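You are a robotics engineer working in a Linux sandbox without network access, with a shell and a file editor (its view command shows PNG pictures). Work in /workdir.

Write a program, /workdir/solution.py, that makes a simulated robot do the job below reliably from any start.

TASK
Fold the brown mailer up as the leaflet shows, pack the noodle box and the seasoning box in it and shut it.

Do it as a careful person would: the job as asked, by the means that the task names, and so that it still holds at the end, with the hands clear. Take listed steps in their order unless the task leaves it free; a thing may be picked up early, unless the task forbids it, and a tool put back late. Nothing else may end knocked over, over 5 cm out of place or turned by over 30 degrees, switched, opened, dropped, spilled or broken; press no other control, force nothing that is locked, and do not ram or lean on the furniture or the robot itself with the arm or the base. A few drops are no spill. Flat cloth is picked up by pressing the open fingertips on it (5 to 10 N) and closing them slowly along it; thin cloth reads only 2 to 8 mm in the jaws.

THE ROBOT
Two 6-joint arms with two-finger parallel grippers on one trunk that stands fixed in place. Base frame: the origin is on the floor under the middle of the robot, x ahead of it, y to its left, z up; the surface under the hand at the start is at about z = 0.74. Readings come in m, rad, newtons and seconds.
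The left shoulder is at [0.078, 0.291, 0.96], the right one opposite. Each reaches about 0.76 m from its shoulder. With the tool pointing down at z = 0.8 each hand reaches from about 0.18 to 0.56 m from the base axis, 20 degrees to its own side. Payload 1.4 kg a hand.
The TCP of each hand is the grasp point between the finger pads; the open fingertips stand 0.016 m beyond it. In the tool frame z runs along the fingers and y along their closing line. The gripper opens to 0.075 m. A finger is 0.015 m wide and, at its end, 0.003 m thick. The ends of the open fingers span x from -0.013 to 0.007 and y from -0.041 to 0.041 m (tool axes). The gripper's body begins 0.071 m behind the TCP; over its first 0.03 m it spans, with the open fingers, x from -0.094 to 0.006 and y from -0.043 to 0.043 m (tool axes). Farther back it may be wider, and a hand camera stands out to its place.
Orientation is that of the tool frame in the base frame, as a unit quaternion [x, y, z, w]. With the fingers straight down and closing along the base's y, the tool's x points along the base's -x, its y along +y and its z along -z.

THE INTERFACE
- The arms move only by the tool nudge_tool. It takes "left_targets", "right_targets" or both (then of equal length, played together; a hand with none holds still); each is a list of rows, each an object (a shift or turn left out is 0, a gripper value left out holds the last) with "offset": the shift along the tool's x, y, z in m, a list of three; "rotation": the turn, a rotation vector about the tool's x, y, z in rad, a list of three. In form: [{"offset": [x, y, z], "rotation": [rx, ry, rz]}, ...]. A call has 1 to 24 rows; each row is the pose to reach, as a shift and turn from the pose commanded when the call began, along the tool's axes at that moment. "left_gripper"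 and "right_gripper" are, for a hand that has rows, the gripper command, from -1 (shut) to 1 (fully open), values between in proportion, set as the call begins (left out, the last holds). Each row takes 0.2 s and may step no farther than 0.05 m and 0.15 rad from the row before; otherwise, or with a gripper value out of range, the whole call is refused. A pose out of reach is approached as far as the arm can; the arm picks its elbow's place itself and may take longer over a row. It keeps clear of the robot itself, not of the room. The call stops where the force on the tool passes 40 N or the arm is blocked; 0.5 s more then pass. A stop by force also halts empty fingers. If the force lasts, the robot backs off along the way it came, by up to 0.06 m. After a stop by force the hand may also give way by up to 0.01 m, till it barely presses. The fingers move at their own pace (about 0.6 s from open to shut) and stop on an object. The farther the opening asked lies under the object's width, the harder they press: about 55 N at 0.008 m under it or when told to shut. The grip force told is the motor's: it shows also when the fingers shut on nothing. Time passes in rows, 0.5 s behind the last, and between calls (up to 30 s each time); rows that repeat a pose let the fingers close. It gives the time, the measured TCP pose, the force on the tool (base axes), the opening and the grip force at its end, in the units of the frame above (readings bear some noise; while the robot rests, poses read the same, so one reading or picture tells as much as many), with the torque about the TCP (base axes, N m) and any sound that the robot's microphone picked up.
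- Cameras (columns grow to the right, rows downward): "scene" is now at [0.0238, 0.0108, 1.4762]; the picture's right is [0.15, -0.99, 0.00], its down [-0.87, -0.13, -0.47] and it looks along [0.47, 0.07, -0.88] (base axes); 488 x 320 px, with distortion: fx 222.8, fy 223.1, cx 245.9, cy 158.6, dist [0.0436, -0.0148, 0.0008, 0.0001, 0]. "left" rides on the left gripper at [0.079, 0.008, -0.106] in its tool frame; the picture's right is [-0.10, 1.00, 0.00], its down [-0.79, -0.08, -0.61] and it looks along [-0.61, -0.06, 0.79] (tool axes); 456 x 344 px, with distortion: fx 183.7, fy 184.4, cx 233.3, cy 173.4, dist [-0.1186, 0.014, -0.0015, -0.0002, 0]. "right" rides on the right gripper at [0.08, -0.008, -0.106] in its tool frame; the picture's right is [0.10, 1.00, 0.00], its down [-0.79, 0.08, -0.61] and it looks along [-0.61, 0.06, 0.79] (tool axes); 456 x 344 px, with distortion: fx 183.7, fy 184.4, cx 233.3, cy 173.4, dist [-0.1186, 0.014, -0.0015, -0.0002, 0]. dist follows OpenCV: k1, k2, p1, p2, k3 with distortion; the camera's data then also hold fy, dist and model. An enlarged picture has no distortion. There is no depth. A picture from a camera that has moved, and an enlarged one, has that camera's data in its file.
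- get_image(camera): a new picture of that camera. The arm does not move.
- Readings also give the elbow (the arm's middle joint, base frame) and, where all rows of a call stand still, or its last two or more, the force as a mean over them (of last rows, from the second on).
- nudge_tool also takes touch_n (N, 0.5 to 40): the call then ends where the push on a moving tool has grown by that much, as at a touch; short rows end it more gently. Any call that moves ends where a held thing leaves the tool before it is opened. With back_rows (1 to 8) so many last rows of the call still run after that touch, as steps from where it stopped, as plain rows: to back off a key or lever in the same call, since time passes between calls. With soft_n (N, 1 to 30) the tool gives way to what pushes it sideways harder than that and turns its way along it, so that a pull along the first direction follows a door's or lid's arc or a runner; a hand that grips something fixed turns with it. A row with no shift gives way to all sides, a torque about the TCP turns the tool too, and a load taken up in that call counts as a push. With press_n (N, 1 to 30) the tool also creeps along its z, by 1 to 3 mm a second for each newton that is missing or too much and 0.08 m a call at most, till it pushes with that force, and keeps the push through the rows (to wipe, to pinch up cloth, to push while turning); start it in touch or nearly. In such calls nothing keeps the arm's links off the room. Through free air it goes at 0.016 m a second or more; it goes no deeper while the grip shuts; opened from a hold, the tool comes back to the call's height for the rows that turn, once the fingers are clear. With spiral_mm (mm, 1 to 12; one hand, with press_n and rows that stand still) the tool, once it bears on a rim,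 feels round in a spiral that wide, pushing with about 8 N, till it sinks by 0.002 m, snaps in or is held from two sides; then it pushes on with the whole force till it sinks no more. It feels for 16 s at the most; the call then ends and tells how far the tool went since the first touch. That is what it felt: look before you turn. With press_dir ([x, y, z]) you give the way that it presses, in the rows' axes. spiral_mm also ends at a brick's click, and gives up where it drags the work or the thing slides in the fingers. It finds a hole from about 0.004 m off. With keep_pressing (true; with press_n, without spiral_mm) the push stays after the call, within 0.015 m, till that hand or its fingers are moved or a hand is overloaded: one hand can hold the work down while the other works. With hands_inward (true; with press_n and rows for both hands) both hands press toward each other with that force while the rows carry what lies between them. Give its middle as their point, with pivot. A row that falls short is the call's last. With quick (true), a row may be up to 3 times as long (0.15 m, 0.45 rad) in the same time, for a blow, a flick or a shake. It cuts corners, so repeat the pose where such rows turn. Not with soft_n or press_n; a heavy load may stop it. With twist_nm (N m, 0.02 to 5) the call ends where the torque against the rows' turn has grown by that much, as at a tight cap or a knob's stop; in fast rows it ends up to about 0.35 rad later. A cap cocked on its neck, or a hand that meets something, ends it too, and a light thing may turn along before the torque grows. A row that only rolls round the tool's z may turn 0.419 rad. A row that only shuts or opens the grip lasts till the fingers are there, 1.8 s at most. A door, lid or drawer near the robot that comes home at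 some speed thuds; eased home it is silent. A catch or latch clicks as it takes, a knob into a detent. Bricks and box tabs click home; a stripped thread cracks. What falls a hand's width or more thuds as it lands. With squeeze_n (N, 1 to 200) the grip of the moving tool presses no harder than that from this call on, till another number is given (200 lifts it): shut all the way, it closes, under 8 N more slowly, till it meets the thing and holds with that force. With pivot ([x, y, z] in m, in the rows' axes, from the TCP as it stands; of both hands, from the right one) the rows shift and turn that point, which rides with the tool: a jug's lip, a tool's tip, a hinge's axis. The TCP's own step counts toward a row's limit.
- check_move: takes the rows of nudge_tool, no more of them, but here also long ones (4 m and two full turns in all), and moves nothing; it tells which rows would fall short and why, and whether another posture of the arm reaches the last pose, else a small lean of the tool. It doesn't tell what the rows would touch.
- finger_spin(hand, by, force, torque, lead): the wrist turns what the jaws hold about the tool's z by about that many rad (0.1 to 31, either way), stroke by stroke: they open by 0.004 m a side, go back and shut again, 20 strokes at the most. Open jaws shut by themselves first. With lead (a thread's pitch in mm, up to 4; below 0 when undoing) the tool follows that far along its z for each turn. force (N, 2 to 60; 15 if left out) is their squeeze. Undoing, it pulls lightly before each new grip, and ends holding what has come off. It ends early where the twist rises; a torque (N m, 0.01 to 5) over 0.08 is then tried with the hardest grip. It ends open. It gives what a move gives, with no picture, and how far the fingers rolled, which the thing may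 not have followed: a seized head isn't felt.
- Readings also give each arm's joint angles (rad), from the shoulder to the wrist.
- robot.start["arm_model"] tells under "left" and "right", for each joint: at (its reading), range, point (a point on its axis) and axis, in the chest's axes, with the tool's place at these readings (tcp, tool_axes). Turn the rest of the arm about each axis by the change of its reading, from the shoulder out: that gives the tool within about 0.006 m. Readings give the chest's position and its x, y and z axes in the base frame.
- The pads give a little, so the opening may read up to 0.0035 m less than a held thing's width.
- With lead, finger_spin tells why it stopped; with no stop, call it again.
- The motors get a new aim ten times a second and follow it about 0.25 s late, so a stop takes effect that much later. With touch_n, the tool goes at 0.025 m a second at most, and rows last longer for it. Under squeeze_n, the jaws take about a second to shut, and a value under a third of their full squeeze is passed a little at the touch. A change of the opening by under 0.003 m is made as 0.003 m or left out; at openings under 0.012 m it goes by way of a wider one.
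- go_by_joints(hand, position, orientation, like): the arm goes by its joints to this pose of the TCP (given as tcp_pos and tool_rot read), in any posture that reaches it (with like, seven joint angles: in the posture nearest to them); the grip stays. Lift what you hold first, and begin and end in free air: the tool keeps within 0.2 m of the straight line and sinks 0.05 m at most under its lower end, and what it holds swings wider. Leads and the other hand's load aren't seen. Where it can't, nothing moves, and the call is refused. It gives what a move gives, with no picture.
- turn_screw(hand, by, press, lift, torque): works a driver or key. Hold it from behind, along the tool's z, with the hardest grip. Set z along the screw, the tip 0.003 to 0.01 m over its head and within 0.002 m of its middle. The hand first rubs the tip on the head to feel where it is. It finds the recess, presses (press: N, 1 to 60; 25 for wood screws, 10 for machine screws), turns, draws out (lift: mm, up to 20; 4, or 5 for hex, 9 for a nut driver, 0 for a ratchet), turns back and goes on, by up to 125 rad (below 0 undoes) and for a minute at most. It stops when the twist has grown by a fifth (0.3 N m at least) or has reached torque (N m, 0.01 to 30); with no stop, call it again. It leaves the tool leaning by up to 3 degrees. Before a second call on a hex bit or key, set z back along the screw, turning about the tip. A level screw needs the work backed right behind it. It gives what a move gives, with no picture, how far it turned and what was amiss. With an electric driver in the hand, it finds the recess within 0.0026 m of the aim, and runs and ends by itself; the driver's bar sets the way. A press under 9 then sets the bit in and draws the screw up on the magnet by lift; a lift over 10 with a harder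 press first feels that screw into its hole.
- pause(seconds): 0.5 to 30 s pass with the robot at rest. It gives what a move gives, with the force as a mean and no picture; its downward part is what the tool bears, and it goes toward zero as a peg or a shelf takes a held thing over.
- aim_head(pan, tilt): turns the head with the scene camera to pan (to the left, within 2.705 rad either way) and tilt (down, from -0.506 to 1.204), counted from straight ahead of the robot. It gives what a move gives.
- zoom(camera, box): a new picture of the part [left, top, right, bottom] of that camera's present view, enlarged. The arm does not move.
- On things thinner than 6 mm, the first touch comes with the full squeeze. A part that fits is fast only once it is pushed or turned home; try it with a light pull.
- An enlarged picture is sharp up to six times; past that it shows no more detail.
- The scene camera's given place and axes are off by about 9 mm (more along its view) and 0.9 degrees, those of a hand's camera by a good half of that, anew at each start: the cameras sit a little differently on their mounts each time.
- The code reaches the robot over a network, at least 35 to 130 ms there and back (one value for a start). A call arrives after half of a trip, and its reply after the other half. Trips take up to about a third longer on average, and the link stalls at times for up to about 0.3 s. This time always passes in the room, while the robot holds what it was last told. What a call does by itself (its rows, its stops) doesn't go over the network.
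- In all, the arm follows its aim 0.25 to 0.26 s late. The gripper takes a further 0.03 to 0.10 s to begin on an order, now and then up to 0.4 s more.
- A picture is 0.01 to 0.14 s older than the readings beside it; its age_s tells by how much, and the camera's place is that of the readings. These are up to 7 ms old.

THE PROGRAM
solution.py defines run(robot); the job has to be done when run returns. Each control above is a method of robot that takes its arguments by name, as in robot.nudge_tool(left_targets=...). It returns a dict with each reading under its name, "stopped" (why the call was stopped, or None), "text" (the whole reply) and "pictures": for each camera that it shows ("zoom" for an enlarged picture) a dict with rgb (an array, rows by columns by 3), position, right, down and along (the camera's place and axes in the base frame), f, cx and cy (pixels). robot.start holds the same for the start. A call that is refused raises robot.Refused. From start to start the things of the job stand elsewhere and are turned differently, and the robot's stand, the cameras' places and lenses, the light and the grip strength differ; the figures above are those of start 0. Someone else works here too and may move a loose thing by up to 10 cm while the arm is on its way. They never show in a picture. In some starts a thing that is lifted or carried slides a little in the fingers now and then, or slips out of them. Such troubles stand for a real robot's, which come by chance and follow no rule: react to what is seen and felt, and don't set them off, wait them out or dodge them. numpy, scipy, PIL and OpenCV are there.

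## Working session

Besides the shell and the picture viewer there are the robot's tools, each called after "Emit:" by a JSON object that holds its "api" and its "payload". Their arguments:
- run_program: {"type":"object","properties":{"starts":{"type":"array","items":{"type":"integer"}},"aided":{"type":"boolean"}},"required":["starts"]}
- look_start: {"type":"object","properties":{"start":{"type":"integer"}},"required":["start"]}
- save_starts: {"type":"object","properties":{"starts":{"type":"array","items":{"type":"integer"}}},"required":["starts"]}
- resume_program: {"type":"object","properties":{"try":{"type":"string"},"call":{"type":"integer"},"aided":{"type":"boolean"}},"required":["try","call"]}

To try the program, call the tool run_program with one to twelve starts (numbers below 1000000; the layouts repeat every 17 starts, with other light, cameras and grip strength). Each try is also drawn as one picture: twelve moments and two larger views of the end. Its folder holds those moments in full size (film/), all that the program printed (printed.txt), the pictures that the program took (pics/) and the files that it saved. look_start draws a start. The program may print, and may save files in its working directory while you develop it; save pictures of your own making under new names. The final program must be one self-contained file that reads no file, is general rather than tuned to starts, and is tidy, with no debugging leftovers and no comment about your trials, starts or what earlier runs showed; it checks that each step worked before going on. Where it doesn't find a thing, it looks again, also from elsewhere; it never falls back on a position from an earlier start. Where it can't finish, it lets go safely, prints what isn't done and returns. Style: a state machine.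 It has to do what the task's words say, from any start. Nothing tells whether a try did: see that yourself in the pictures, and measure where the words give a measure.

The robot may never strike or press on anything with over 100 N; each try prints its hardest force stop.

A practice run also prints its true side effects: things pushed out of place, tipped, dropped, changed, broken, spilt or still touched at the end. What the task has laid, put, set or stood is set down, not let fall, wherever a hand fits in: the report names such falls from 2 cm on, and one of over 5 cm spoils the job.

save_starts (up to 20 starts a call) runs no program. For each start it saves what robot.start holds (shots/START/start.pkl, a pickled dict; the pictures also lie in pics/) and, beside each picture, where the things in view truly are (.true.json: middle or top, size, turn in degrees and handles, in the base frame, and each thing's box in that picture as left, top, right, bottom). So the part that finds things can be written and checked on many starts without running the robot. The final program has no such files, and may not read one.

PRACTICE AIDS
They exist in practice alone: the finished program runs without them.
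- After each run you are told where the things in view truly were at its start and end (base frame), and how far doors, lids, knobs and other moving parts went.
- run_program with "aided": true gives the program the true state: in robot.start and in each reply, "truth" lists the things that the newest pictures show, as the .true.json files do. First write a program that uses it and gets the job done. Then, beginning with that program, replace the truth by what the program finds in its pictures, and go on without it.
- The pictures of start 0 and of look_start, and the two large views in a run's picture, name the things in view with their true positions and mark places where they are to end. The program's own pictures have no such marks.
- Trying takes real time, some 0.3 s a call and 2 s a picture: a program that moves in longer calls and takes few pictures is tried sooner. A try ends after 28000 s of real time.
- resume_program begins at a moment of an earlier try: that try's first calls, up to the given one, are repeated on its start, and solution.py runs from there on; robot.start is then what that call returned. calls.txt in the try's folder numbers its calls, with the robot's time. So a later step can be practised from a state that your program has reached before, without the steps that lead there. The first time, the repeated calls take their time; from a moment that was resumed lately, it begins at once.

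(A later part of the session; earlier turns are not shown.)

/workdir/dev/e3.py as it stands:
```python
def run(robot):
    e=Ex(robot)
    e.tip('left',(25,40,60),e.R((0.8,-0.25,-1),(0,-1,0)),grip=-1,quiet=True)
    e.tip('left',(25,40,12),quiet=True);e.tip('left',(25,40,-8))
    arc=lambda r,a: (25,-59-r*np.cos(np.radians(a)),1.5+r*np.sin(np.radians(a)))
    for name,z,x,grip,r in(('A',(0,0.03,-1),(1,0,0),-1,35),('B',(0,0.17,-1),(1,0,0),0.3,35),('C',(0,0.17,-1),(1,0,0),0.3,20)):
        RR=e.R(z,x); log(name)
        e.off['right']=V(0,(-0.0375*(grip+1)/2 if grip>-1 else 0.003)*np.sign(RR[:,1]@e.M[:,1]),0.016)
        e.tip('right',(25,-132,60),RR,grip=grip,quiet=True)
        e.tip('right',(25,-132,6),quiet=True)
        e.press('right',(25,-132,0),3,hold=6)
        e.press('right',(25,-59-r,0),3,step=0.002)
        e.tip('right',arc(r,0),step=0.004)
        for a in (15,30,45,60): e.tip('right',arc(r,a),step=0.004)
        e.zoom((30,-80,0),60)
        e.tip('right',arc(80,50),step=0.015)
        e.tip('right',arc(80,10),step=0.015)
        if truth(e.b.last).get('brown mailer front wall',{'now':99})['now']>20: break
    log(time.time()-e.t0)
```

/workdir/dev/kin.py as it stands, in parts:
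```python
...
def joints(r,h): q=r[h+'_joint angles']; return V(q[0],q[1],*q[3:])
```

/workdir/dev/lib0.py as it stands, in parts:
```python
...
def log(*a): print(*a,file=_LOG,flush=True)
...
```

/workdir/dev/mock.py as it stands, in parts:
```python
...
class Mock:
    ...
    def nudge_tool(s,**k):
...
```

```bash
mkdir -p /workdir/src && cd /workdir && cat > src/a_geom.py <<'EOF'
"""Folds a roll-end mailer, packs the noodle box and the seasoning box in it and shuts it.

Lengths are in mm, hinge angles in degrees, poses 4 x 4 matrices. A hand's pose is that of the
point between the ends of its fingers. The mailer's frame lies on the table under the middle of
its base, with x along the base, y toward the lid and z up.
"""
import cv2
import numpy as np
from scipy.ndimage import map_coordinates
from scipy.optimize import least_squares
from scipy.spatial.transform import Rotation

# ---------------------------------------------------------------- geometry

EX, EY, EZ = np.eye(3)
TABLE = 740.0


def vec(*values):
    return np.array(values, float)


def unit(v):
    v = np.asarray(v, float)
    return v / np.linalg.norm(v, axis=-1, keepdims=True)


def sin(degrees):
    return np.sin(np.radians(degrees))


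def cos(degrees):
    return np.cos(np.radians(degrees))


def wrap(degrees):
    return (degrees + 180) % 360 - 180


def rotation(w):
    """Matrix of the rotation vector w (rad)."""
    return cv2.Rodrigues(np.asarray(w, float))[0]


def rotation_vector(R):
    return Rotation.from_matrix(R[:3, :3]).as_rotvec()


def pose(p=(0, 0, 0), R=None):
    T = np.eye(4)
    T[:3, 3] = p
    if R is not None:
        T[:3, :3] = R
    return T


def shift(x=0.0, y=0.0, z=0.0):
    return pose((x, y, z))


def turn(axis, degrees, about=(0, 0, 0)):
    R = rotation(unit(axis) * np.radians(degrees))
    return pose(about - R @ np.asarray(about, float), R)


def placed(x, y, yaw):
    """A frame that lies on the table."""
    return shift(x, y, TABLE) @ turn(EZ, yaw)


def yaw_of(T):
    return np.degrees(np.arctan2(T[1, 0], T[0, 0]))


def inverse(T):
    return pose(-T[:3, :3].T @ T[:3, 3], T[:3, :3].T)


def apply(T, points):
    return np.asarray(points, float) @ T[:3, :3].T + T[:3, 3]


def twist(x):
    return pose(x[:3], rotation(x[3:]))


def untwist(T):
    return np.r_[T[:3, 3], rotation_vector(T)]


def between(A, B, t):
    w = rotation_vector(A[:3, :3].T @ B[:3, :3])
    return pose(A[:3, 3] + t * (B[:3, 3] - A[:3, 3]), A[:3, :3] @ rotation(w * t))


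def apart(A, B):
    """Distance (mm) and angle (degrees) between two poses."""
    x = untwist(inverse(A) @ B)
    return np.linalg.norm(x[:3]), np.degrees(np.linalg.norm(x[3:]))


def hand(at, pointing, camera):
    """Pose of a hand with its fingers along `pointing` and its camera on the side `camera`."""
    z = unit(pointing)
    x = unit(camera - z * np.dot(camera, z))
    return pose(at, np.column_stack([x, np.cross(z, x), z]))


class Trouble(Exception):
    """A step has not gone as it should."""

EOF
cat > src/b_arm.py <<'EOF'

# ---------------------------------------------------------------- arms

JOINT_LOW = vec(-2.58, -1.535, 0.035, -1.535, 0.035, -2.059)
JOINT_HIGH = vec(3.01, 2.059, 3.054, 1.535, 3.106, 2.059)
UPPER_ARM, FOREARM, WRIST_LINK = 264.0, vec(245, 0, 60), 74.0
WRIST_TO_TIP = vec(44, 0, 182.3)
TIP_TO_TCP = shift(z=-16)
FINGERS_DOWN = np.diag([-1.0, 1.0, -1.0])
FULL_WIDTH = 75.0
WORK_CENTRE = shift(370, 0, 780)


def about_x(a):
    c, s = np.cos(a), np.sin(a)
    return np.array([[1, 0, 0], [0, c, -s], [0, s, c]])


def about_y(a):
    c, s = np.cos(a), np.sin(a)
    return np.array([[c, 0, s], [0, 1, 0], [-s, 0, c]])


def about_z(a):
    c, s = np.cos(a), np.sin(a)
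    return np.array([[c, -s, 0], [s, c, 0], [0, 0, 1]])


class Arm:
    """Kinematics of one arm, as its motors read and as it truly stands.

    `errors` holds the offsets of the six joints, of the arm's base and of the hand's camera.
    """

    def __init__(self, name):
        self.name = name
        self.side = 1.0 if name == "left" else -1.0
        self.base = vec(60, 300 * self.side, 960)
        self.errors = np.zeros(18)
        self.joints = self.aimed = self.force = self.width = self.mount = None

    def links(self, q):
        """Frames of the upper arm, the forearm, the wrist link and the hand."""
        s = self.side
        swing = about_z(-s * q[0])
        upper = pose(self.base + 20 * swing[:, 0], swing @ about_y(q[1]))
        fore = pose(apply(upper, UPPER_ARM * EZ), swing @ about_y(q[1] + q[2] - np.pi / 2))
        wrist = pose(apply(fore, FOREARM), swing @ about_y(q[1] + q[2] + q[3] - np.pi))
        R = wrist[:3, :3] @ about_x(s * (q[4] - np.pi / 2)) @ about_z(s * q[5]) @ FINGERS_DOWN
        return upper, fore, wrist, pose(apply(wrist, -WRIST_LINK * EZ) + R @ WRIST_TO_TIP, R)

    def forward(self, q):
        return self.links(q)[3]

    def backward(self, T):
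        """Joint angles for a pose, and by how much the arm could stretch further (mm)."""
        s, R = self.side, T[:3, :3]
        w = T[:3, 3] - R @ WRIST_TO_TIP - self.base
        azimuth = np.arctan2(w[1], w[0])
        M = about_z(-azimuth) @ R @ FINGERS_DOWN
        pitch = np.arctan2(M[0, 2], M[2, 2])
        lean = np.arcsin(np.clip(-M[1, 2], -1, 1))
        roll = np.arctan2(M[1, 0], M[1, 1])
        x = np.hypot(w[0], w[1]) - 20 + WRIST_LINK * np.sin(pitch)
        z = w[2] + WRIST_LINK * np.cos(pitch)
        a, b, d = UPPER_ARM, np.hypot(FOREARM[0], FOREARM[2]), np.hypot(x, z)
        bend = np.arccos(np.clip((d * d - a * a - b * b) / (2 * a * b), -1, 1))
        q1 = np.arctan2(x, z) - np.arctan2(b * np.sin(bend), a + b * np.cos(bend))
        q2 = bend + np.arctan2(FOREARM[2], FOREARM[0])
        q3 = (pitch - q1 - q2) % (2 * np.pi) - np.pi
        return vec(-s * azimuth, q1, q2, q3, s * lean + np.pi / 2, s * roll), a + b - d

    def base_error(self, errors=None):
        errors = self.errors if errors is None else errors
        return WORK_CENTRE @ twist(errors[6:12]) @ inverse(WORK_CENTRE)

    def true_pose(self, q, errors=None):
        errors = self.errors if errors is None else errors
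        return self.base_error(errors) @ self.forward(q + errors[:6])

    def camera_pose(self, q, errors=None):
        errors = self.errors if errors is None else errors
        return self.true_pose(q, errors) @ self.mount @ twist(errors[12:])

    def solve(self, T):
        """Joint readings at which the hand truly has the pose T, and their margin (rad)."""
        q, spare = self.backward(inverse(self.base_error()) @ T)
        q = q - self.errors[:6]
        return q, min((q - JOINT_LOW).min(), (JOINT_HIGH - q).min(), spare / 100)

    def margin(self, poses):
        return min(self.solve(T)[1] for T in poses)

    @property
    def pose(self):
        return self.true_pose(self.joints)

    @property
    def aim(self):
        return self.true_pose(self.aimed)


class Rig:
    """The robot's controls, in true poses."""

    def __init__(self, robot):
        self.robot = robot
        self.left, self.right = self.arms = Arm("left"), Arm("right")
        self.heard = ""
        self.read(robot.start)
        for arm in self.arms:
            arm.aimed = arm.joints

    def other(self, arm):
        return self.right if arm is self.left else self.left

    def read(self, reply):
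        for arm in self.arms:
            R = Rotation.from_quat(reply[arm.name + "_tool_rot"]).as_matrix()
            tcp = pose(1000 * np.asarray(reply[arm.name + "_tcp_pos"]), R)
            arm.joints = arm.backward(tcp @ inverse(TIP_TO_TCP))[0]
            arm.force = np.asarray(reply[arm.name + "_contact_force"], float)
            arm.width = 1000 * reply[arm.name + "_gripper_width"]
        self.heard = reply["text"]
        return reply

    def play(self, tracks, widths=None, **options):
        """Runs rows of joint angles ({arm: rows}); tells whether they ran to their end."""
        count = max(len(rows) for rows in tracks.values())
        for first in range(0, count, 24):
            call, ends = dict(options), {}
            for arm, rows in tracks.items():
                rows = (rows + rows[-1:] * count)[first:min(first + 24, count)]
                origin = inverse(arm.forward(arm.aimed) @ TIP_TO_TCP)
                steps = [untwist(origin @ arm.forward(q) @ TIP_TO_TCP) for q in rows]
                call[arm.name + "_targets"] = [
                    {"offset": (x[:3] / 1000).tolist(), "rotation": x[3:].tolist()} for x in steps]
                if widths and arm in widths:
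                    call[arm.name + "_gripper"] = float(np.clip(2 * widths[arm] / FULL_WIDTH - 1, -1, 1))
                ends[arm] = rows[-1]
            reply = self.read(self.robot.nudge_tool(**call))
            cut = bool(reply["stopped"]) or "short by" in reply["text"]
            for arm in tracks:
                arm.aimed = arm.joints if cut else ends[arm]
            if cut:
                return False
        return True

    def rows(self, ways, step=40.0, swing=7.5):
        """Joint rows along straight lines through the poses in {arm: poses}, played together."""
        count = max(len(way) for way in ways.values())
        ways = {arm: [arm.aim] + (list(way) + [way[-1]] * count)[:count] for arm, way in ways.items()}
        tracks = {arm: [] for arm in ways}
        for i in range(count):
            gaps = np.array([apart(way[i], way[i + 1]) for way in ways.values()])
            n = max(1, int(np.ceil((gaps / (step, swing)).max())))
            for arm, way in ways.items():
                for k in range(1, n + 1):
                    q, margin = arm.solve(between(way[i], way[i + 1], k / n))
                    if margin < 0:
                        raise Trouble("a pose lies out of the %s arm's reach" % arm.name)
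                    tracks[arm].append(q)
        return tracks

    def move(self, ways, widths=None, step=40.0, swing=7.5, rest=0, **options):
        tracks = self.rows(ways, step, swing)
        return self.play({arm: rows + rows[-1:] * rest for arm, rows in tracks.items()}, widths, **options)

    def sweep(self, goals, widths=None, rest=0):
        """Goes through the joint angles in {arm: list of angles} on straight lines of the joints."""
        tracks = {}
        for arm, way in goals.items():
            rows = [arm.aimed]
            for goal in way:
                start, n = rows[-1], 1
                while True:
                    line = [start + (goal - start) * k / n for k in range(n + 1)]
                    poses = [arm.forward(q) for q in line]
                    worst = (np.array([apart(A, B) for A, B in zip(poses, poses[1:])]) / (44, 8)).max()
                    if worst <= 1:
                        break
                    n = max(n + 1, int(n * worst))
                rows += line[1:]
            tracks[arm] = rows[1:] + rows[-1:] * rest
        return self.play(tracks, widths)

    def grip(self, widths, rows=3, **options):
        return self.play({arm: [arm.aimed] * rows for arm in widths}, widths, **options)

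EOF
cat > src/c_model.py <<'EOF'

# ---------------------------------------------------------------- the mailer

CARD = 3.0
WALL_Y, SIDE_X, EAR_X, WING_X = 59.0, 98.0, 95.0, 87.3
TOP_X, INNER_X, LID_Y, FLAP_Y = 161.4, 168.2, 122.0, 237.0


class Panel:
    """A flat part of the blank: its outline and the crease by which it hangs on its parent."""

    def __init__(self, parent, pivot, outward, outline, holes=()):
        self.parent = parent
        self.pivot = vec(*pivot, CARD / 2)
        self.outward = vec(*outward, 0)
        self.axis = np.cross(self.outward, EZ)
        outline = np.array(outline, float)
        if cv2.contourArea(outline.astype(np.float32), True) < 0:
            outline = outline[::-1]
        self.outline = outline
        hull = cv2.convexHull(outline.astype(np.float32))[:, 0].astype(float)
        along = unit(np.roll(hull, -1, 0) - hull)
        self.sides = np.column_stack([along[:, 1], -along[:, 0]])
        self.limits = (self.sides * hull).sum(1)
        self.points, self.normals = self.sample(outline)
        self.holes = [self.sample(np.array(hole, float)) for hole in holes]

    @staticmethod
    def sample(outline, spacing=5.0):
        """Points along the straight edges of an outline, with their outward normals."""
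        points, normals = [], []
        for a, b in zip(outline, np.roll(outline, -1, 0)):
            length = np.linalg.norm(b - a)
            if length > 9:
                t = (b - a) / length
                for u in np.linspace(2.5, length - 2.5, max(2, int(length / spacing))):
                    points.append((*(a + t * u), CARD / 2))
                    normals.append((t[1], -t[0], 0))
        return np.array(points), np.array(normals)

    def outside(self, points):
        """How far points of the blank's plane lie outside the panel (below 0: inside)."""
        return (points[..., :2] @ self.sides.T - self.limits).max(-1)


def mirrored(half):
    return half + [(-x, y) for x, y in half[::-1]]


def make_panels():
    panels = {
        "base": Panel(None, (0, 0), (0, 1), mirrored([(SIDE_X, -WALL_Y), (SIDE_X, WALL_Y)])),
        "front": Panel("base", (0, -WALL_Y), (0, -1), mirrored(
            [(5, -112.5), (9.5, -117), (10.4, -121), (EAR_X, -121), (EAR_X, -WALL_Y)])),
        "back": Panel("base", (0, WALL_Y), (0, 1), mirrored([(EAR_X, WALL_Y), (EAR_X, LID_Y)])),
        "lid": Panel("back", (0, LID_Y), (0, 1), mirrored([(WING_X, LID_Y), (WING_X, FLAP_Y)])),
        "flap": Panel("lid", (0, FLAP_Y), (0, 1), mirrored(
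            [(82.3, FLAP_Y), (82.4, 271.3), (78.4, 284.4), (69.8, 291.2), (60, 293.6)])),
    }
    ear = [(EAR_X, 62.2), (145.2, 62.2), (149.3, 66.2), (149.3, 103.7), (124.8, 117.4), (EAR_X, 119.7)]
    inner = [(INNER_X, 55.9), (228, 52.8), (228, 40.5), (231, 39), (231, 23.5), (228, 22)]
    sided = {
        "front ear": ("front", EAR_X, [(x, -y) for x, y in ear]),
        "back ear": ("back", EAR_X, ear),
        "outer": ("base", SIDE_X, [(SIDE_X, -59.7), (TOP_X, -59.7), (TOP_X, 59.7), (SIDE_X, 59.7)]),
        "top": ("outer", TOP_X, [(TOP_X, -56.2), (INNER_X, -55.9), (INNER_X, 55.9), (TOP_X, 56.2)]),
        "inner": ("top", INNER_X, inner + [(x, -y) for x, y in inner[::-1]]),
        "wing": ("lid", WING_X, [(WING_X, 124.5), (102, 129), (115, 138), (128.5, 153.5), (140.7, 173.6),
                                 (140.9, 210.5), (WING_X, 229.9)]),
    }
    for s in (1, -1):
        for name, (parent, x, outline) in sided.items():
            parent = (parent, s) if parent in sided else parent
            panels[name, s] = Panel(parent, (s * x, 0), (s, 0), [(s * x, y) for x, y in outline])
    return panels


PANELS = make_panels()
NAMES = list(PANELS)
HINGES = NAMES[1:]


def hangs_on(name, hinge):
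    return name is not None and (name == hinge or hangs_on(PANELS[name].parent, hinge))


class Mailer:
    """Where the mailer lies and how far each crease is folded."""

    def __init__(self, frame, angles=None):
        self.frame = frame
        self.angles = dict(angles or dict.fromkeys(HINGES, 0.0))

    def changed(self, angles=None, frame=None):
        return Mailer(self.frame if frame is None else frame, {**self.angles, **(angles or {})})

    def frames(self):
        """For each panel, the pose that takes points of the flat blank to where they are."""
        frames = {"base": self.frame}
        for name in HINGES:
            panel = PANELS[name]
            frames[name] = frames[panel.parent] @ turn(panel.axis, self.angles[name], panel.pivot)
        return frames

    def corners(self):
        frames = self.frames()
        return np.vstack([apply(frames[n], np.insert(p.outline, 2, CARD / 2, 1)) for n, p in PANELS.items()])


def cast(frames, eye, points):
    """For rays from the eye through points: the first panel hit (-1: none) and how far along."""
    nearest, hit = np.full(len(points), np.inf), np.full(len(points), -1)
    for i, (name, panel) in enumerate(PANELS.items()):
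        back = inverse(frames[name])
        origin = apply(back, eye)
        rays = apply(back, points) - origin
        t = (CARD / 2 - origin[2]) / np.where(abs(rays[:, 2]) < 1e-6, 1e-6, rays[:, 2])
        closer = (t > 0) & (t < nearest) & (panel.outside(origin + rays * t[:, None]) < 0.3)
        nearest[closer], hit[closer] = t[closer], i
    return hit, nearest

EOF
```

```text
(no output)
```

```bash
cd /workdir && cat runs/016_start14/pics/000_scene.json; echo; cat runs/016_start14/pics/005_zoom.json; echo; python3 - <<'EOF'
import pickle,numpy as np
np.set_printoptions(precision=3,suppress=True,linewidth=200)
for i in range(17):
    s=pickle.load(open(f'/workdir/shots/{i}/start.pkl','rb'))
    print(i,np.array(s['left_tcp_pos']),np.array(s['left_tool_rot']),np.array(s['right_tcp_pos']),np.array(s['right_tool_rot']),list(s['pictures']),s['pictures']['left']['f'],s['pictures']['left']['rgb'].shape,s['pictures']['scene']['f'],s['pictures']['scene']['rgb'].shape)
EOF
```

```text
{"position": [0.0301, 0.0331, 1.4893], "right": [0.398, -0.9174, 0.0], "down": [-0.723, -0.3137, -0.6155], "along": [0.5647, 0.245, -0.7881], "f": 215.7, "cx": 245.9, "cy": 158.6, "fy": 216.0, "dist": [0.0436, -0.0148, 0.0008, 0.0001, 0], "model": "radial", "age_s": 0.03}
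{"position": [0.0298, 0.033, 1.4893], "right": [0.3982, -0.9173, 0.0], "down": [-0.7228, -0.3138, -0.6157], "along": [0.5648, 0.2452, -0.788], "f": 879.7, "cx": 211.2, "cy": 96.0, "age_s": 0.022}
0 [0.288 0.168 1.023] [ 0.004  1.    -0.004  0.001] [ 0.314 -0.118  1.001] [-0.004  1.     0.002  0.004] ['scene', 'right', 'left'] 183.7 (344, 456, 3) 222.8 (320, 488, 3)
1 [0.235 0.253 0.819] [0.296 0.908 0.295 0.025] [ 0.339 -0.27   0.952] [-0.004  1.     0.004  0.002] ['scene', 'right', 'left'] 183.7 (344, 456, 3) 185.5 (320, 488, 3)
2 [0.282 0.572 0.948] [-0.005  1.     0.003  0.002] [ 0.285 -0.42   1.001] [ 0.006  1.    -0.002 -0.005] ['scene', 'right', 'left'] 183.7 (344, 456, 3) 183.3 (320, 488, 3)
3 [0.267 0.058 0.989] [ 0.005  1.    -0.006 -0.001] [ 0.344 -0.195  0.953] [-0.003  1.     0.004  0.003] ['scene', 'right', 'left'] 183.7 (344, 456, 3) 192.7 (320, 488, 3)
4 [0.321 0.233 0.986] [0.004 1.    0.004 0.004] [ 0.273 -0.01   0.953] [-0.004  1.     0.004 -0.001] ['scene', 'right', 'left'] 183.7 (344, 456, 3) 234.7 (320, 488, 3)
5 [0.285 0.276 0.981] [0.004 1.    0.003 0.003] [0.271 0.037 0.953] [-0.004  1.     0.002  0.003] ['scene', 'right', 'left'] 183.7 (344, 456, 3) 208.2 (320, 488, 3)
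6 [0.3   0.147 1.01 ] [ 0.005  1.    -0.005  0.002] [ 0.321 -0.097  0.953] [-0.005  1.     0.     0.004] ['scene', 'right', 'left'] 183.7 (344, 456, 3) 213.5 (320, 488, 3)
7 [0.172 0.537 0.973] [-0.004  1.     0.002 -0.001] [0.273 0.011 0.953] [-0.004  1.     0.003  0.002] ['scene', 'right', 'left'] 183.7 (344, 456, 3) 197.3 (320, 488, 3)
8 [0.336 0.515 0.952] [-0.005  1.     0.005  0.001] [ 0.253 -0.467  0.999] [ 0.005  1.    -0.002 -0.005] ['scene', 'right', 'left'] 183.7 (344, 456, 3) 208.4 (320, 488, 3)
9 [0.241 0.484 0.988] [-0.004  1.     0.005 -0.001] [ 0.312 -0.119  0.974] [-0.005  1.     0.005  0.002] ['scene', 'right', 'left'] 183.7 (344, 456, 3) 189.1 (320, 488, 3)
10 [0.361 0.232 0.953] [ 0.005  1.    -0.005  0.004] [ 0.324 -0.081  0.953] [-0.004  1.     0.004  0.001] ['scene', 'right', 'left'] 183.7 (344, 456, 3) 210.0 (320, 488, 3)
11 [0.266 0.061 0.998] [ 0.004  1.    -0.005  0.002] [ 0.291 -0.164  0.993] [-0.004  1.     0.004  0.002] ['scene', 'right', 'left'] 183.7 (344, 456, 3) 190.1 (320, 488, 3)
12 [0.176 0.534 1.006] [-0.004  1.     0.003  0.001] [0.272 0.031 0.953] [-0.004  1.     0.003  0.002] ['scene', 'right', 'left'] 183.7 (344, 456, 3) 250.2 (320, 488, 3)
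13 [0.265 0.068 0.996] [ 0.005  1.    -0.003  0.002] [ 0.336 -0.208  0.985] [-0.005  1.     0.004  0.002] ['scene', 'right', 'left'] 183.7 (344, 456, 3) 251.3 (320, 488, 3)
14 [0.2   0.624 0.952] [-0.004  1.     0.005 -0.001] [ 0.311 -0.356  0.949] [ 0.006  1.    -0.003 -0.004] ['scene', 'right', 'left'] 183.7 (344, 456, 3) 215.7 (320, 488, 3)
15 [0.336 0.211 0.952] [0.003 1.    0.003 0.003] [ 0.302 -0.139  0.999] [-0.005  1.     0.001 -0.003] ['scene', 'right', 'left'] 183.7 (344, 456, 3) 216.0 (320, 488, 3)
16 [0.376 0.447 0.951] [-0.006  1.     0.004  0.003] [ 0.262 -0.587  0.953] [ 0.005  1.    -0.003  0.002] ['scene', 'right', 'left'] 183.7 (344, 456, 3) 182.3 (320, 488, 3)
```

```bash
cd /workdir && sed -i 's/^from scipy.spatial.transform import Rotation/from scipy.spatial import ConvexHull\nfrom scipy.spatial.transform import Rotation/' src/a_geom.py && cat > src/d_body.py <<'EOF'

# ---------------------------------------------------------------- the robot's shape

class Solid:
    """A convex body, with points on its skin."""

    def __init__(self, corners):
        self.corners = np.array(corners, float)
        hull = ConvexHull(self.corners)
        self.planes = np.unique(hull.equations.round(3), axis=0)
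        self.centre = (self.corners.min(0) + self.corners.max(0)) / 2
        self.radius = np.linalg.norm(self.corners - self.centre, axis=1).max()
        shares = np.array([(i, j, 3 - i - j) for i in range(4) for j in range(4 - i)]) / 3
        skin = (shares @ self.corners[hull.simplices]).reshape(-1, 3)
        self.skin = np.unique(skin.round(1), axis=0)

    def distance(self, T, points):
        """A lower bound of the distance of points from the body at the pose T."""
        local = (points - T[:3, 3]) @ T[:3, :3]
        far = np.linalg.norm(local - self.centre, axis=1) - self.radius
        near = far < 40
        if near.any():
            far[near] = (local[near] @ self.planes[:, :3].T + self.planes[:, 3]).max(1)
        return far.min()


def block(xs, ys, zs):
    return [(x, y, z) for x in xs for y in ys for z in zs]


def drum(a, b, radius):
    a, b = vec(*a), vec(*b)
    ring = np.linalg.svd((b - a)[None])[2][1:]
    return [end + radius * vec(cos(t), sin(t)) @ ring for end in (a, b) for t in np.arange(22.5, 360, 45)]


def finger(s):
    end, waist = block((-9, 6), (0, 3 * s), (0,)), block((-33, 6), (0, 6 * s), (-25,))
    return Solid(end + waist), Solid(waist + block((-94, 6), (0, 27 * s), (-83,)))


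FINGERS = {s: finger(s) for s in (1, -1)}
HAND_PARTS = [Solid(block((-94, 6), (-46, 46), (-117, -85))),
              Solid(drum((-44, 0, -117), (-44, 0, -205), 32)),
              Solid(block((63, 97), (-22, 22), (-139, -105)) + block((0,), (-8, 8), (-125, -100)))]
WRIST_PARTS = [Solid(block((20, 85), (-32, 32), (-106, -20))), Solid(drum((0, -38, 0), (0, 38, 0), 36))]
FOREARM_PART = Solid(drum((0, 0, 45), (245, 0, 60), 44))
UPPER_PART = Solid(drum((0, 0, 0), (0, 0, 290), 52))


def hand_solids(T, width):
    fingers = [(part, T @ shift(y=s * width / 2)) for s in FINGERS for part in FINGERS[s]]
    return fingers + [(part, T) for part in HAND_PARTS]


def arm_solids(arm, q, width):
    """The arm's parts and their poses: the fingers first, the upper arm last."""
    upper, fore, wrist, tip = (arm.base_error() @ T for T in arm.links(q + arm.errors[:6]))
    return (hand_solids(tip, width) + [(part, wrist) for part in WRIST_PARTS]
            + [(FOREARM_PART, fore), (UPPER_PART, upper)])

EOF
cat > src/e_vision.py <<'EOF'

# ---------------------------------------------------------------- pictures

def reported_pose(data):
    return pose(1000 * np.asarray(data["position"]),
                Rotation.from_matrix(np.column_stack([data[k] for k in ("right", "down", "along")])).as_matrix())


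class Picture:
    """A picture, the true pose of its camera and the pixels that the robot itself covers."""

    def __init__(self, data, eye, solids=()):
        self.rgb, self.eye = np.asarray(data["rgb"]), eye
        self.focus = vec(data["f"], data.get("fy", data["f"]))
        self.centre = vec(data["cx"], data["cy"])
        self.lens = np.asarray(data.get("dist", np.zeros(5)), float)
        self.size = vec(*self.rgb.shape[1::-1])
        self.colour = np.log(cv2.GaussianBlur(self.rgb.astype(np.float32), (0, 0), 0.7) + 4)
        self.tint = self.colour[..., 0] - self.colour[..., 2]
        self.light = self.colour.mean(2)
        self.covered = np.zeros(self.tint.shape, np.uint8)
        for solid, T in solids:
            local = apply(inverse(eye) @ T, solid.skin)
            local = local[np.linalg.norm(local, axis=1) < 2.3 * local[:, 2]]
            if len(local) > 2:
                hull = cv2.convexHull(self.project(apply(eye, local))[0].round().astype(np.int32))
                cv2.fillConvexPoly(self.covered, hull, 1)

    def project(self, points):
        """Pixels of points, and which of them lie in the picture."""
        local = apply(inverse(self.eye), np.atleast_2d(points))
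        x, y = (local[:, :2] / np.maximum(local[:, 2:], 1e-3)).clip(-2.1, 2.1).T
        k1, k2, p1, p2, k3 = self.lens
        r = x * x + y * y
        g = 1 + r * (k1 + r * (k2 + r * k3))
        bent = np.column_stack([x * g + 2 * p1 * x * y + p2 * (r + 2 * x * x),
                                y * g + 2 * p2 * x * y + p1 * (r + 2 * y * y)])
        pixels = self.centre + self.focus * bent
        return pixels, (r < 4) & (local[:, 2] > 15) & ((pixels > 3) & (pixels < self.size - 4)).all(1)

    def rays(self, pixels):
        matrix = np.array([[self.focus[0], 0, self.centre[0]], [0, self.focus[1], self.centre[1]], [0, 0, 1]])
        flat = cv2.undistortPointsIter(np.asarray(pixels, float).reshape(-1, 1, 2), matrix, self.lens, None, None,
                                       (cv2.TERM_CRITERIA_COUNT, 20, 0))[:, 0]
        return unit(np.insert(flat, 2, 1, 1)) @ self.eye[:3, :3].T

    def on_level(self, pixels, height):
        rays = self.rays(pixels)
        return self.eye[:3, 3] + rays * ((height - self.eye[2, 3]) / rays[:, 2:])

    @staticmethod
    def values(layer, pixels):
        return map_coordinates(layer, [pixels[..., 1], pixels[..., 0]], order=1, mode="nearest")


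class Edges:
    """The mailer's edges that a picture should show."""

    def __init__(self, mailer, picture):
        frames, eye = mailer.frames(), picture.eye[:3, 3]
        owner = np.concatenate([np.full(len(p.points), i) for i, p in enumerate(PANELS.values())])
        points = np.vstack([apply(frames[n], p.points) for n, p in PANELS.items()])
        outward = np.vstack([p.normals @ frames[n][:3, :3].T for n, p in PANELS.items()])
        faces = np.array([frames[n][:3, 2] for n in NAMES])
        pixels, shown = picture.project(points)
        shown[shown] = picture.values(picture.covered, pixels[shown]) == 0
        owner, points, outward = owner[shown], points[shown], outward[shown]
        face, view = faces[owner], unit(points - eye)
        across = np.cross(np.cross(face, outward), view)
        steep = np.linalg.norm(across, axis=1) > 0.25
        across = unit(across + 1e-9) * np.where((across * outward).sum(1) < 0, -1, 1)[:, None]
        in_front = cast(frames, eye, points)[1] > 1 - 5 / np.linalg.norm(points - eye, axis=1)
        behind = cast(frames, eye, points + 3.5 * across)[0]
        self.rim = behind < 0
        folded = abs((faces[behind] * face).sum(1)) < cos(25)
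        keep = steep & in_front & (self.rim | folded)
        points = points + face * np.tanh(4 * (face * across).sum(1))[:, None]
        self.owner, self.points, self.rim, across = owner[keep], points[keep], self.rim[keep], across[keep]
        self.pixels = picture.project(self.points)[0]
        along = picture.project(self.points + np.cross(across, view[keep]))[0] - self.pixels
        self.normals = unit(along[:, ::-1] * (1, -1) + 1e-9)
        slopes = np.stack([picture.project(self.points + axis)[0] - self.pixels for axis in np.eye(3)], 1)
        self.slopes = (slopes * self.normals[:, None]).sum(2)
        flip = np.where((self.slopes * across).sum(1) < 0, -1, 1)[:, None]
        self.normals, self.slopes = self.normals * flip, self.slopes * flip
        self.picture, self.frames = picture, frames

    def jacobian(self, hinges):
        """How far each edge moves outward (px) with the mailer's twist and with its hinges (rad)."""
        base = self.frames["base"]
        columns = [self.slopes @ base[:3, :3], np.cross(self.points - base[:3, 3], self.slopes) @ base[:3, :3]]
        for hinge in hinges:
            panel, T = PANELS[hinge], self.frames[hinge]
            moves = np.array([hangs_on(name, hinge) for name in NAMES])[self.owner]
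            lever = np.cross(self.points - apply(T, panel.pivot), self.slopes) @ (T[:3, :3] @ panel.axis)
            columns.append((lever * moves)[:, None])
        return np.hstack(columns)

    def search(self, reach):
        """The offset (px) of the picture's best edge within reach of each, and whether there is one."""
        span = np.ceil(reach.max(initial=1))
        steps = np.arange(-span - 2.5, span + 2.6, 0.5)
        pixels = self.pixels[:, None] + self.normals[:, None] * steps[:, None]
        tint, light = (self.picture.values(layer, pixels) for layer in (self.picture.tint, self.picture.light))
        tint, light = ((v[:, :-8] + v[:, 2:-6] - v[:, 6:-2] - v[:, 8:]) / 2 for v in (tint, light))
        steps = steps[4:-4]
        strength = np.where(self.rim[:, None], tint * (light < 0.3) / 0.22, abs(light) * (abs(tint) < 0.25) / 0.12)
        best = (strength * (1 - 0.4 * (steps / reach[:, None]) ** 2).clip(0) * (abs(steps) <= reach[:, None])).argmax(1)
        best = best.clip(1, len(steps) - 2)
        a, b, c = (strength[np.arange(len(best)), best + k] for k in (-1, 0, 1))
        offset = steps[best] + 0.25 * ((c - a) / np.maximum(2 * b - a - c, 1e-6)).clip(-2, 2)
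        return offset, (b > 1) & (np.minimum(a, c) > 0.4)


class Fit:
    """The mailer that agrees best with pictures, starting from a guess and its uncertainty.

    `spread` is that of the mailer's twist (mm, degrees), `loose` that of the hinges to be fitted.
    """

    def __init__(self, guess, pictures, spread, loose=None):
        loose = loose or {}
        hinges = list(loose)
        sigma = np.r_[spread[:3], np.radians(spread[3:]), np.radians([loose[h] for h in hinges])]
        x = np.zeros(len(sigma))
        for share in (2.5, 1.8, 1.2, 0.8, 0.5, 0.3, 0.15, 0.0, 0.0):
            mailer = self.moved(guess, hinges, x)
            rows, offsets, scales, weights, owners, rims, found = [], [], [], [], [], [], []
            for picture in pictures:
                edges = Edges(mailer, picture)
                J = edges.jacobian(hinges)
                grain = np.maximum(1.0, 0.9 * np.linalg.norm(edges.slopes, axis=1))
                reach = np.minimum(2.5 * grain + share * np.linalg.norm(J * sigma, axis=1), 60)
                offset, seen = edges.search(reach)
                for store, value in ((rows, J / grain[:, None]), (offsets, offset / grain), (found, seen),
                                     (scales, reach / grain / 4), (weights, np.where(edges.rim, 1, 0.3)),
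                                     (owners, edges.owner), (rims, edges.rim)):
                    store.append(value)
            J, offset, scale, weight, owner, rim, seen = map(
                np.concatenate, (rows, offsets, scales, weights, owners, rims, found))
            step = np.zeros(len(x))
            for k in range(6):
                miss = (offset - J @ step) / (scale * (2 if k < 2 else 1))
                w = seen * weight / (1 + miss ** 2) / (1 + 4 * scale ** 2)
                self.information = (J.T * w) @ J
                step = np.linalg.solve(self.information + np.diag(sigma ** -2), J.T @ (w * offset) - x / sigma ** 2)
            x = x + step
        self.mailer = self.moved(guess, hinges, x)
        agrees = seen & (abs(offset - J @ step) < 1.3)
        self.count = int((agrees & rim).sum())
        self.share = self.count / max(rim.sum(), 1)
        self.score = self.count + 0.3 * (agrees & ~rim).sum() - 0.5 * (rim & ~agrees).sum()
        self.agreeing = {n: int(agrees[owner == i].sum()) for i, n in enumerate(NAMES)}
        left = np.sqrt(np.diag(np.linalg.inv(self.information + np.diag(sigma ** -2))))
        self.doubt = dict(zip(hinges, np.degrees(left[6:])))

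    @staticmethod
    def moved(guess, hinges, x):
        angles = {h: guess.angles[h] + d for h, d in zip(hinges, np.degrees(x[6:]))}
        return guess.changed(angles, guess.frame @ twist(x[:6]))

EOF
cat > dev/load.py <<'EOF'
import glob,pickle,json,sys,os,time
for f in sorted(glob.glob('/workdir/src/*.py')): exec(compile(open(f).read(),f,'exec'))
np.set_printoptions(precision=2,suppress=True,linewidth=200)
def overlay(pic,m=None,scale=2,mask=True):
    im=cv2.resize(pic.rgb[:,:,::-1],None,fx=scale,fy=scale,interpolation=cv2.INTER_CUBIC).copy()
    if mask:
        cs,_=cv2.findContours(cv2.resize(pic.covered,None,fx=scale,fy=scale),cv2.RETR_LIST,cv2.CHAIN_APPROX_NONE); cv2.drawContours(im,cs,-1,(255,255,0),1)
    if m is not None:
        e=Edges(m,pic)
        for p,r in zip(e.pixels,e.rim): cv2.circle(im,tuple(((p+.5)*scale-.5).round().astype(int)),1,(0,0,255) if r else (0,255,0),-1)
    return im
def grid(ims,cols,out='/tmp/a.png'):
    h=max(i.shape[0] for i in ims);w=max(i.shape[1] for i in ims)
    ims=[cv2.copyMakeBorder(i,0,h-i.shape[0],0,w-i.shape[1],cv2.BORDER_CONSTANT) for i in ims]
    while len(ims)%cols: ims.append(np.zeros_like(ims[0]))
    cv2.imwrite(out,np.vstack([np.hstack(ims[i:i+cols]) for i in range(0,len(ims),cols)]))
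class Fake:
    def __init__(s,i): s.start=pickle.load(open(f'/workdir/shots/{i}/start.pkl','rb'))
def true_things(i):
    T={}
    for f in glob.glob(f'/workdir/shots/{i}/pics/*.true.json'):
        for t in json.load(open(f))['things']: T[t['name']]=t
    return T
EOF
cat > /tmp/t.py <<'EOF'
exec(open('/workdir/dev/load.py').read())
ims=[]
for i in (0,4,13):
    r=Rig(Fake(i)); d=r.robot.start['pictures']; m=true_things(i)['brown mailer']; M=Mailer(placed(m['centre'][0]*1000,m['centre'][1]*1000,m['yaw']))
    S=sum((arm_solids(a,a.joints,a.width) for a in r.arms),[])
    p=Picture(d['scene'],reported_pose(d['scene']),S); t=time.time(); f=Fit(M,[p],vec(12,12,.1,.01,.01,2)); print(time.time()-t,f.count,f.share,untwist(inverse(M.frame)@f.mailer.frame))
    ims.append(overlay(p,f.mailer,1.5))
    p=Picture(d['left'],reported_pose(d['left']),S); ims.append(overlay(p,M,1.5))
grid(ims,2)
EOF
python3 /tmp/t.py
```

```text
0.05361366271972656 195 0.8024691358024691 [18.81 11.03 -0.01 -0.    0.   -0.01]
0.04458427429199219 106 0.6666666666666666 [  3.71 -22.59   0.    -0.     0.    -0.  ]
0.046633243560791016 148 0.7789473684210526 [20.16  0.83  0.    0.   -0.   -0.01]
```

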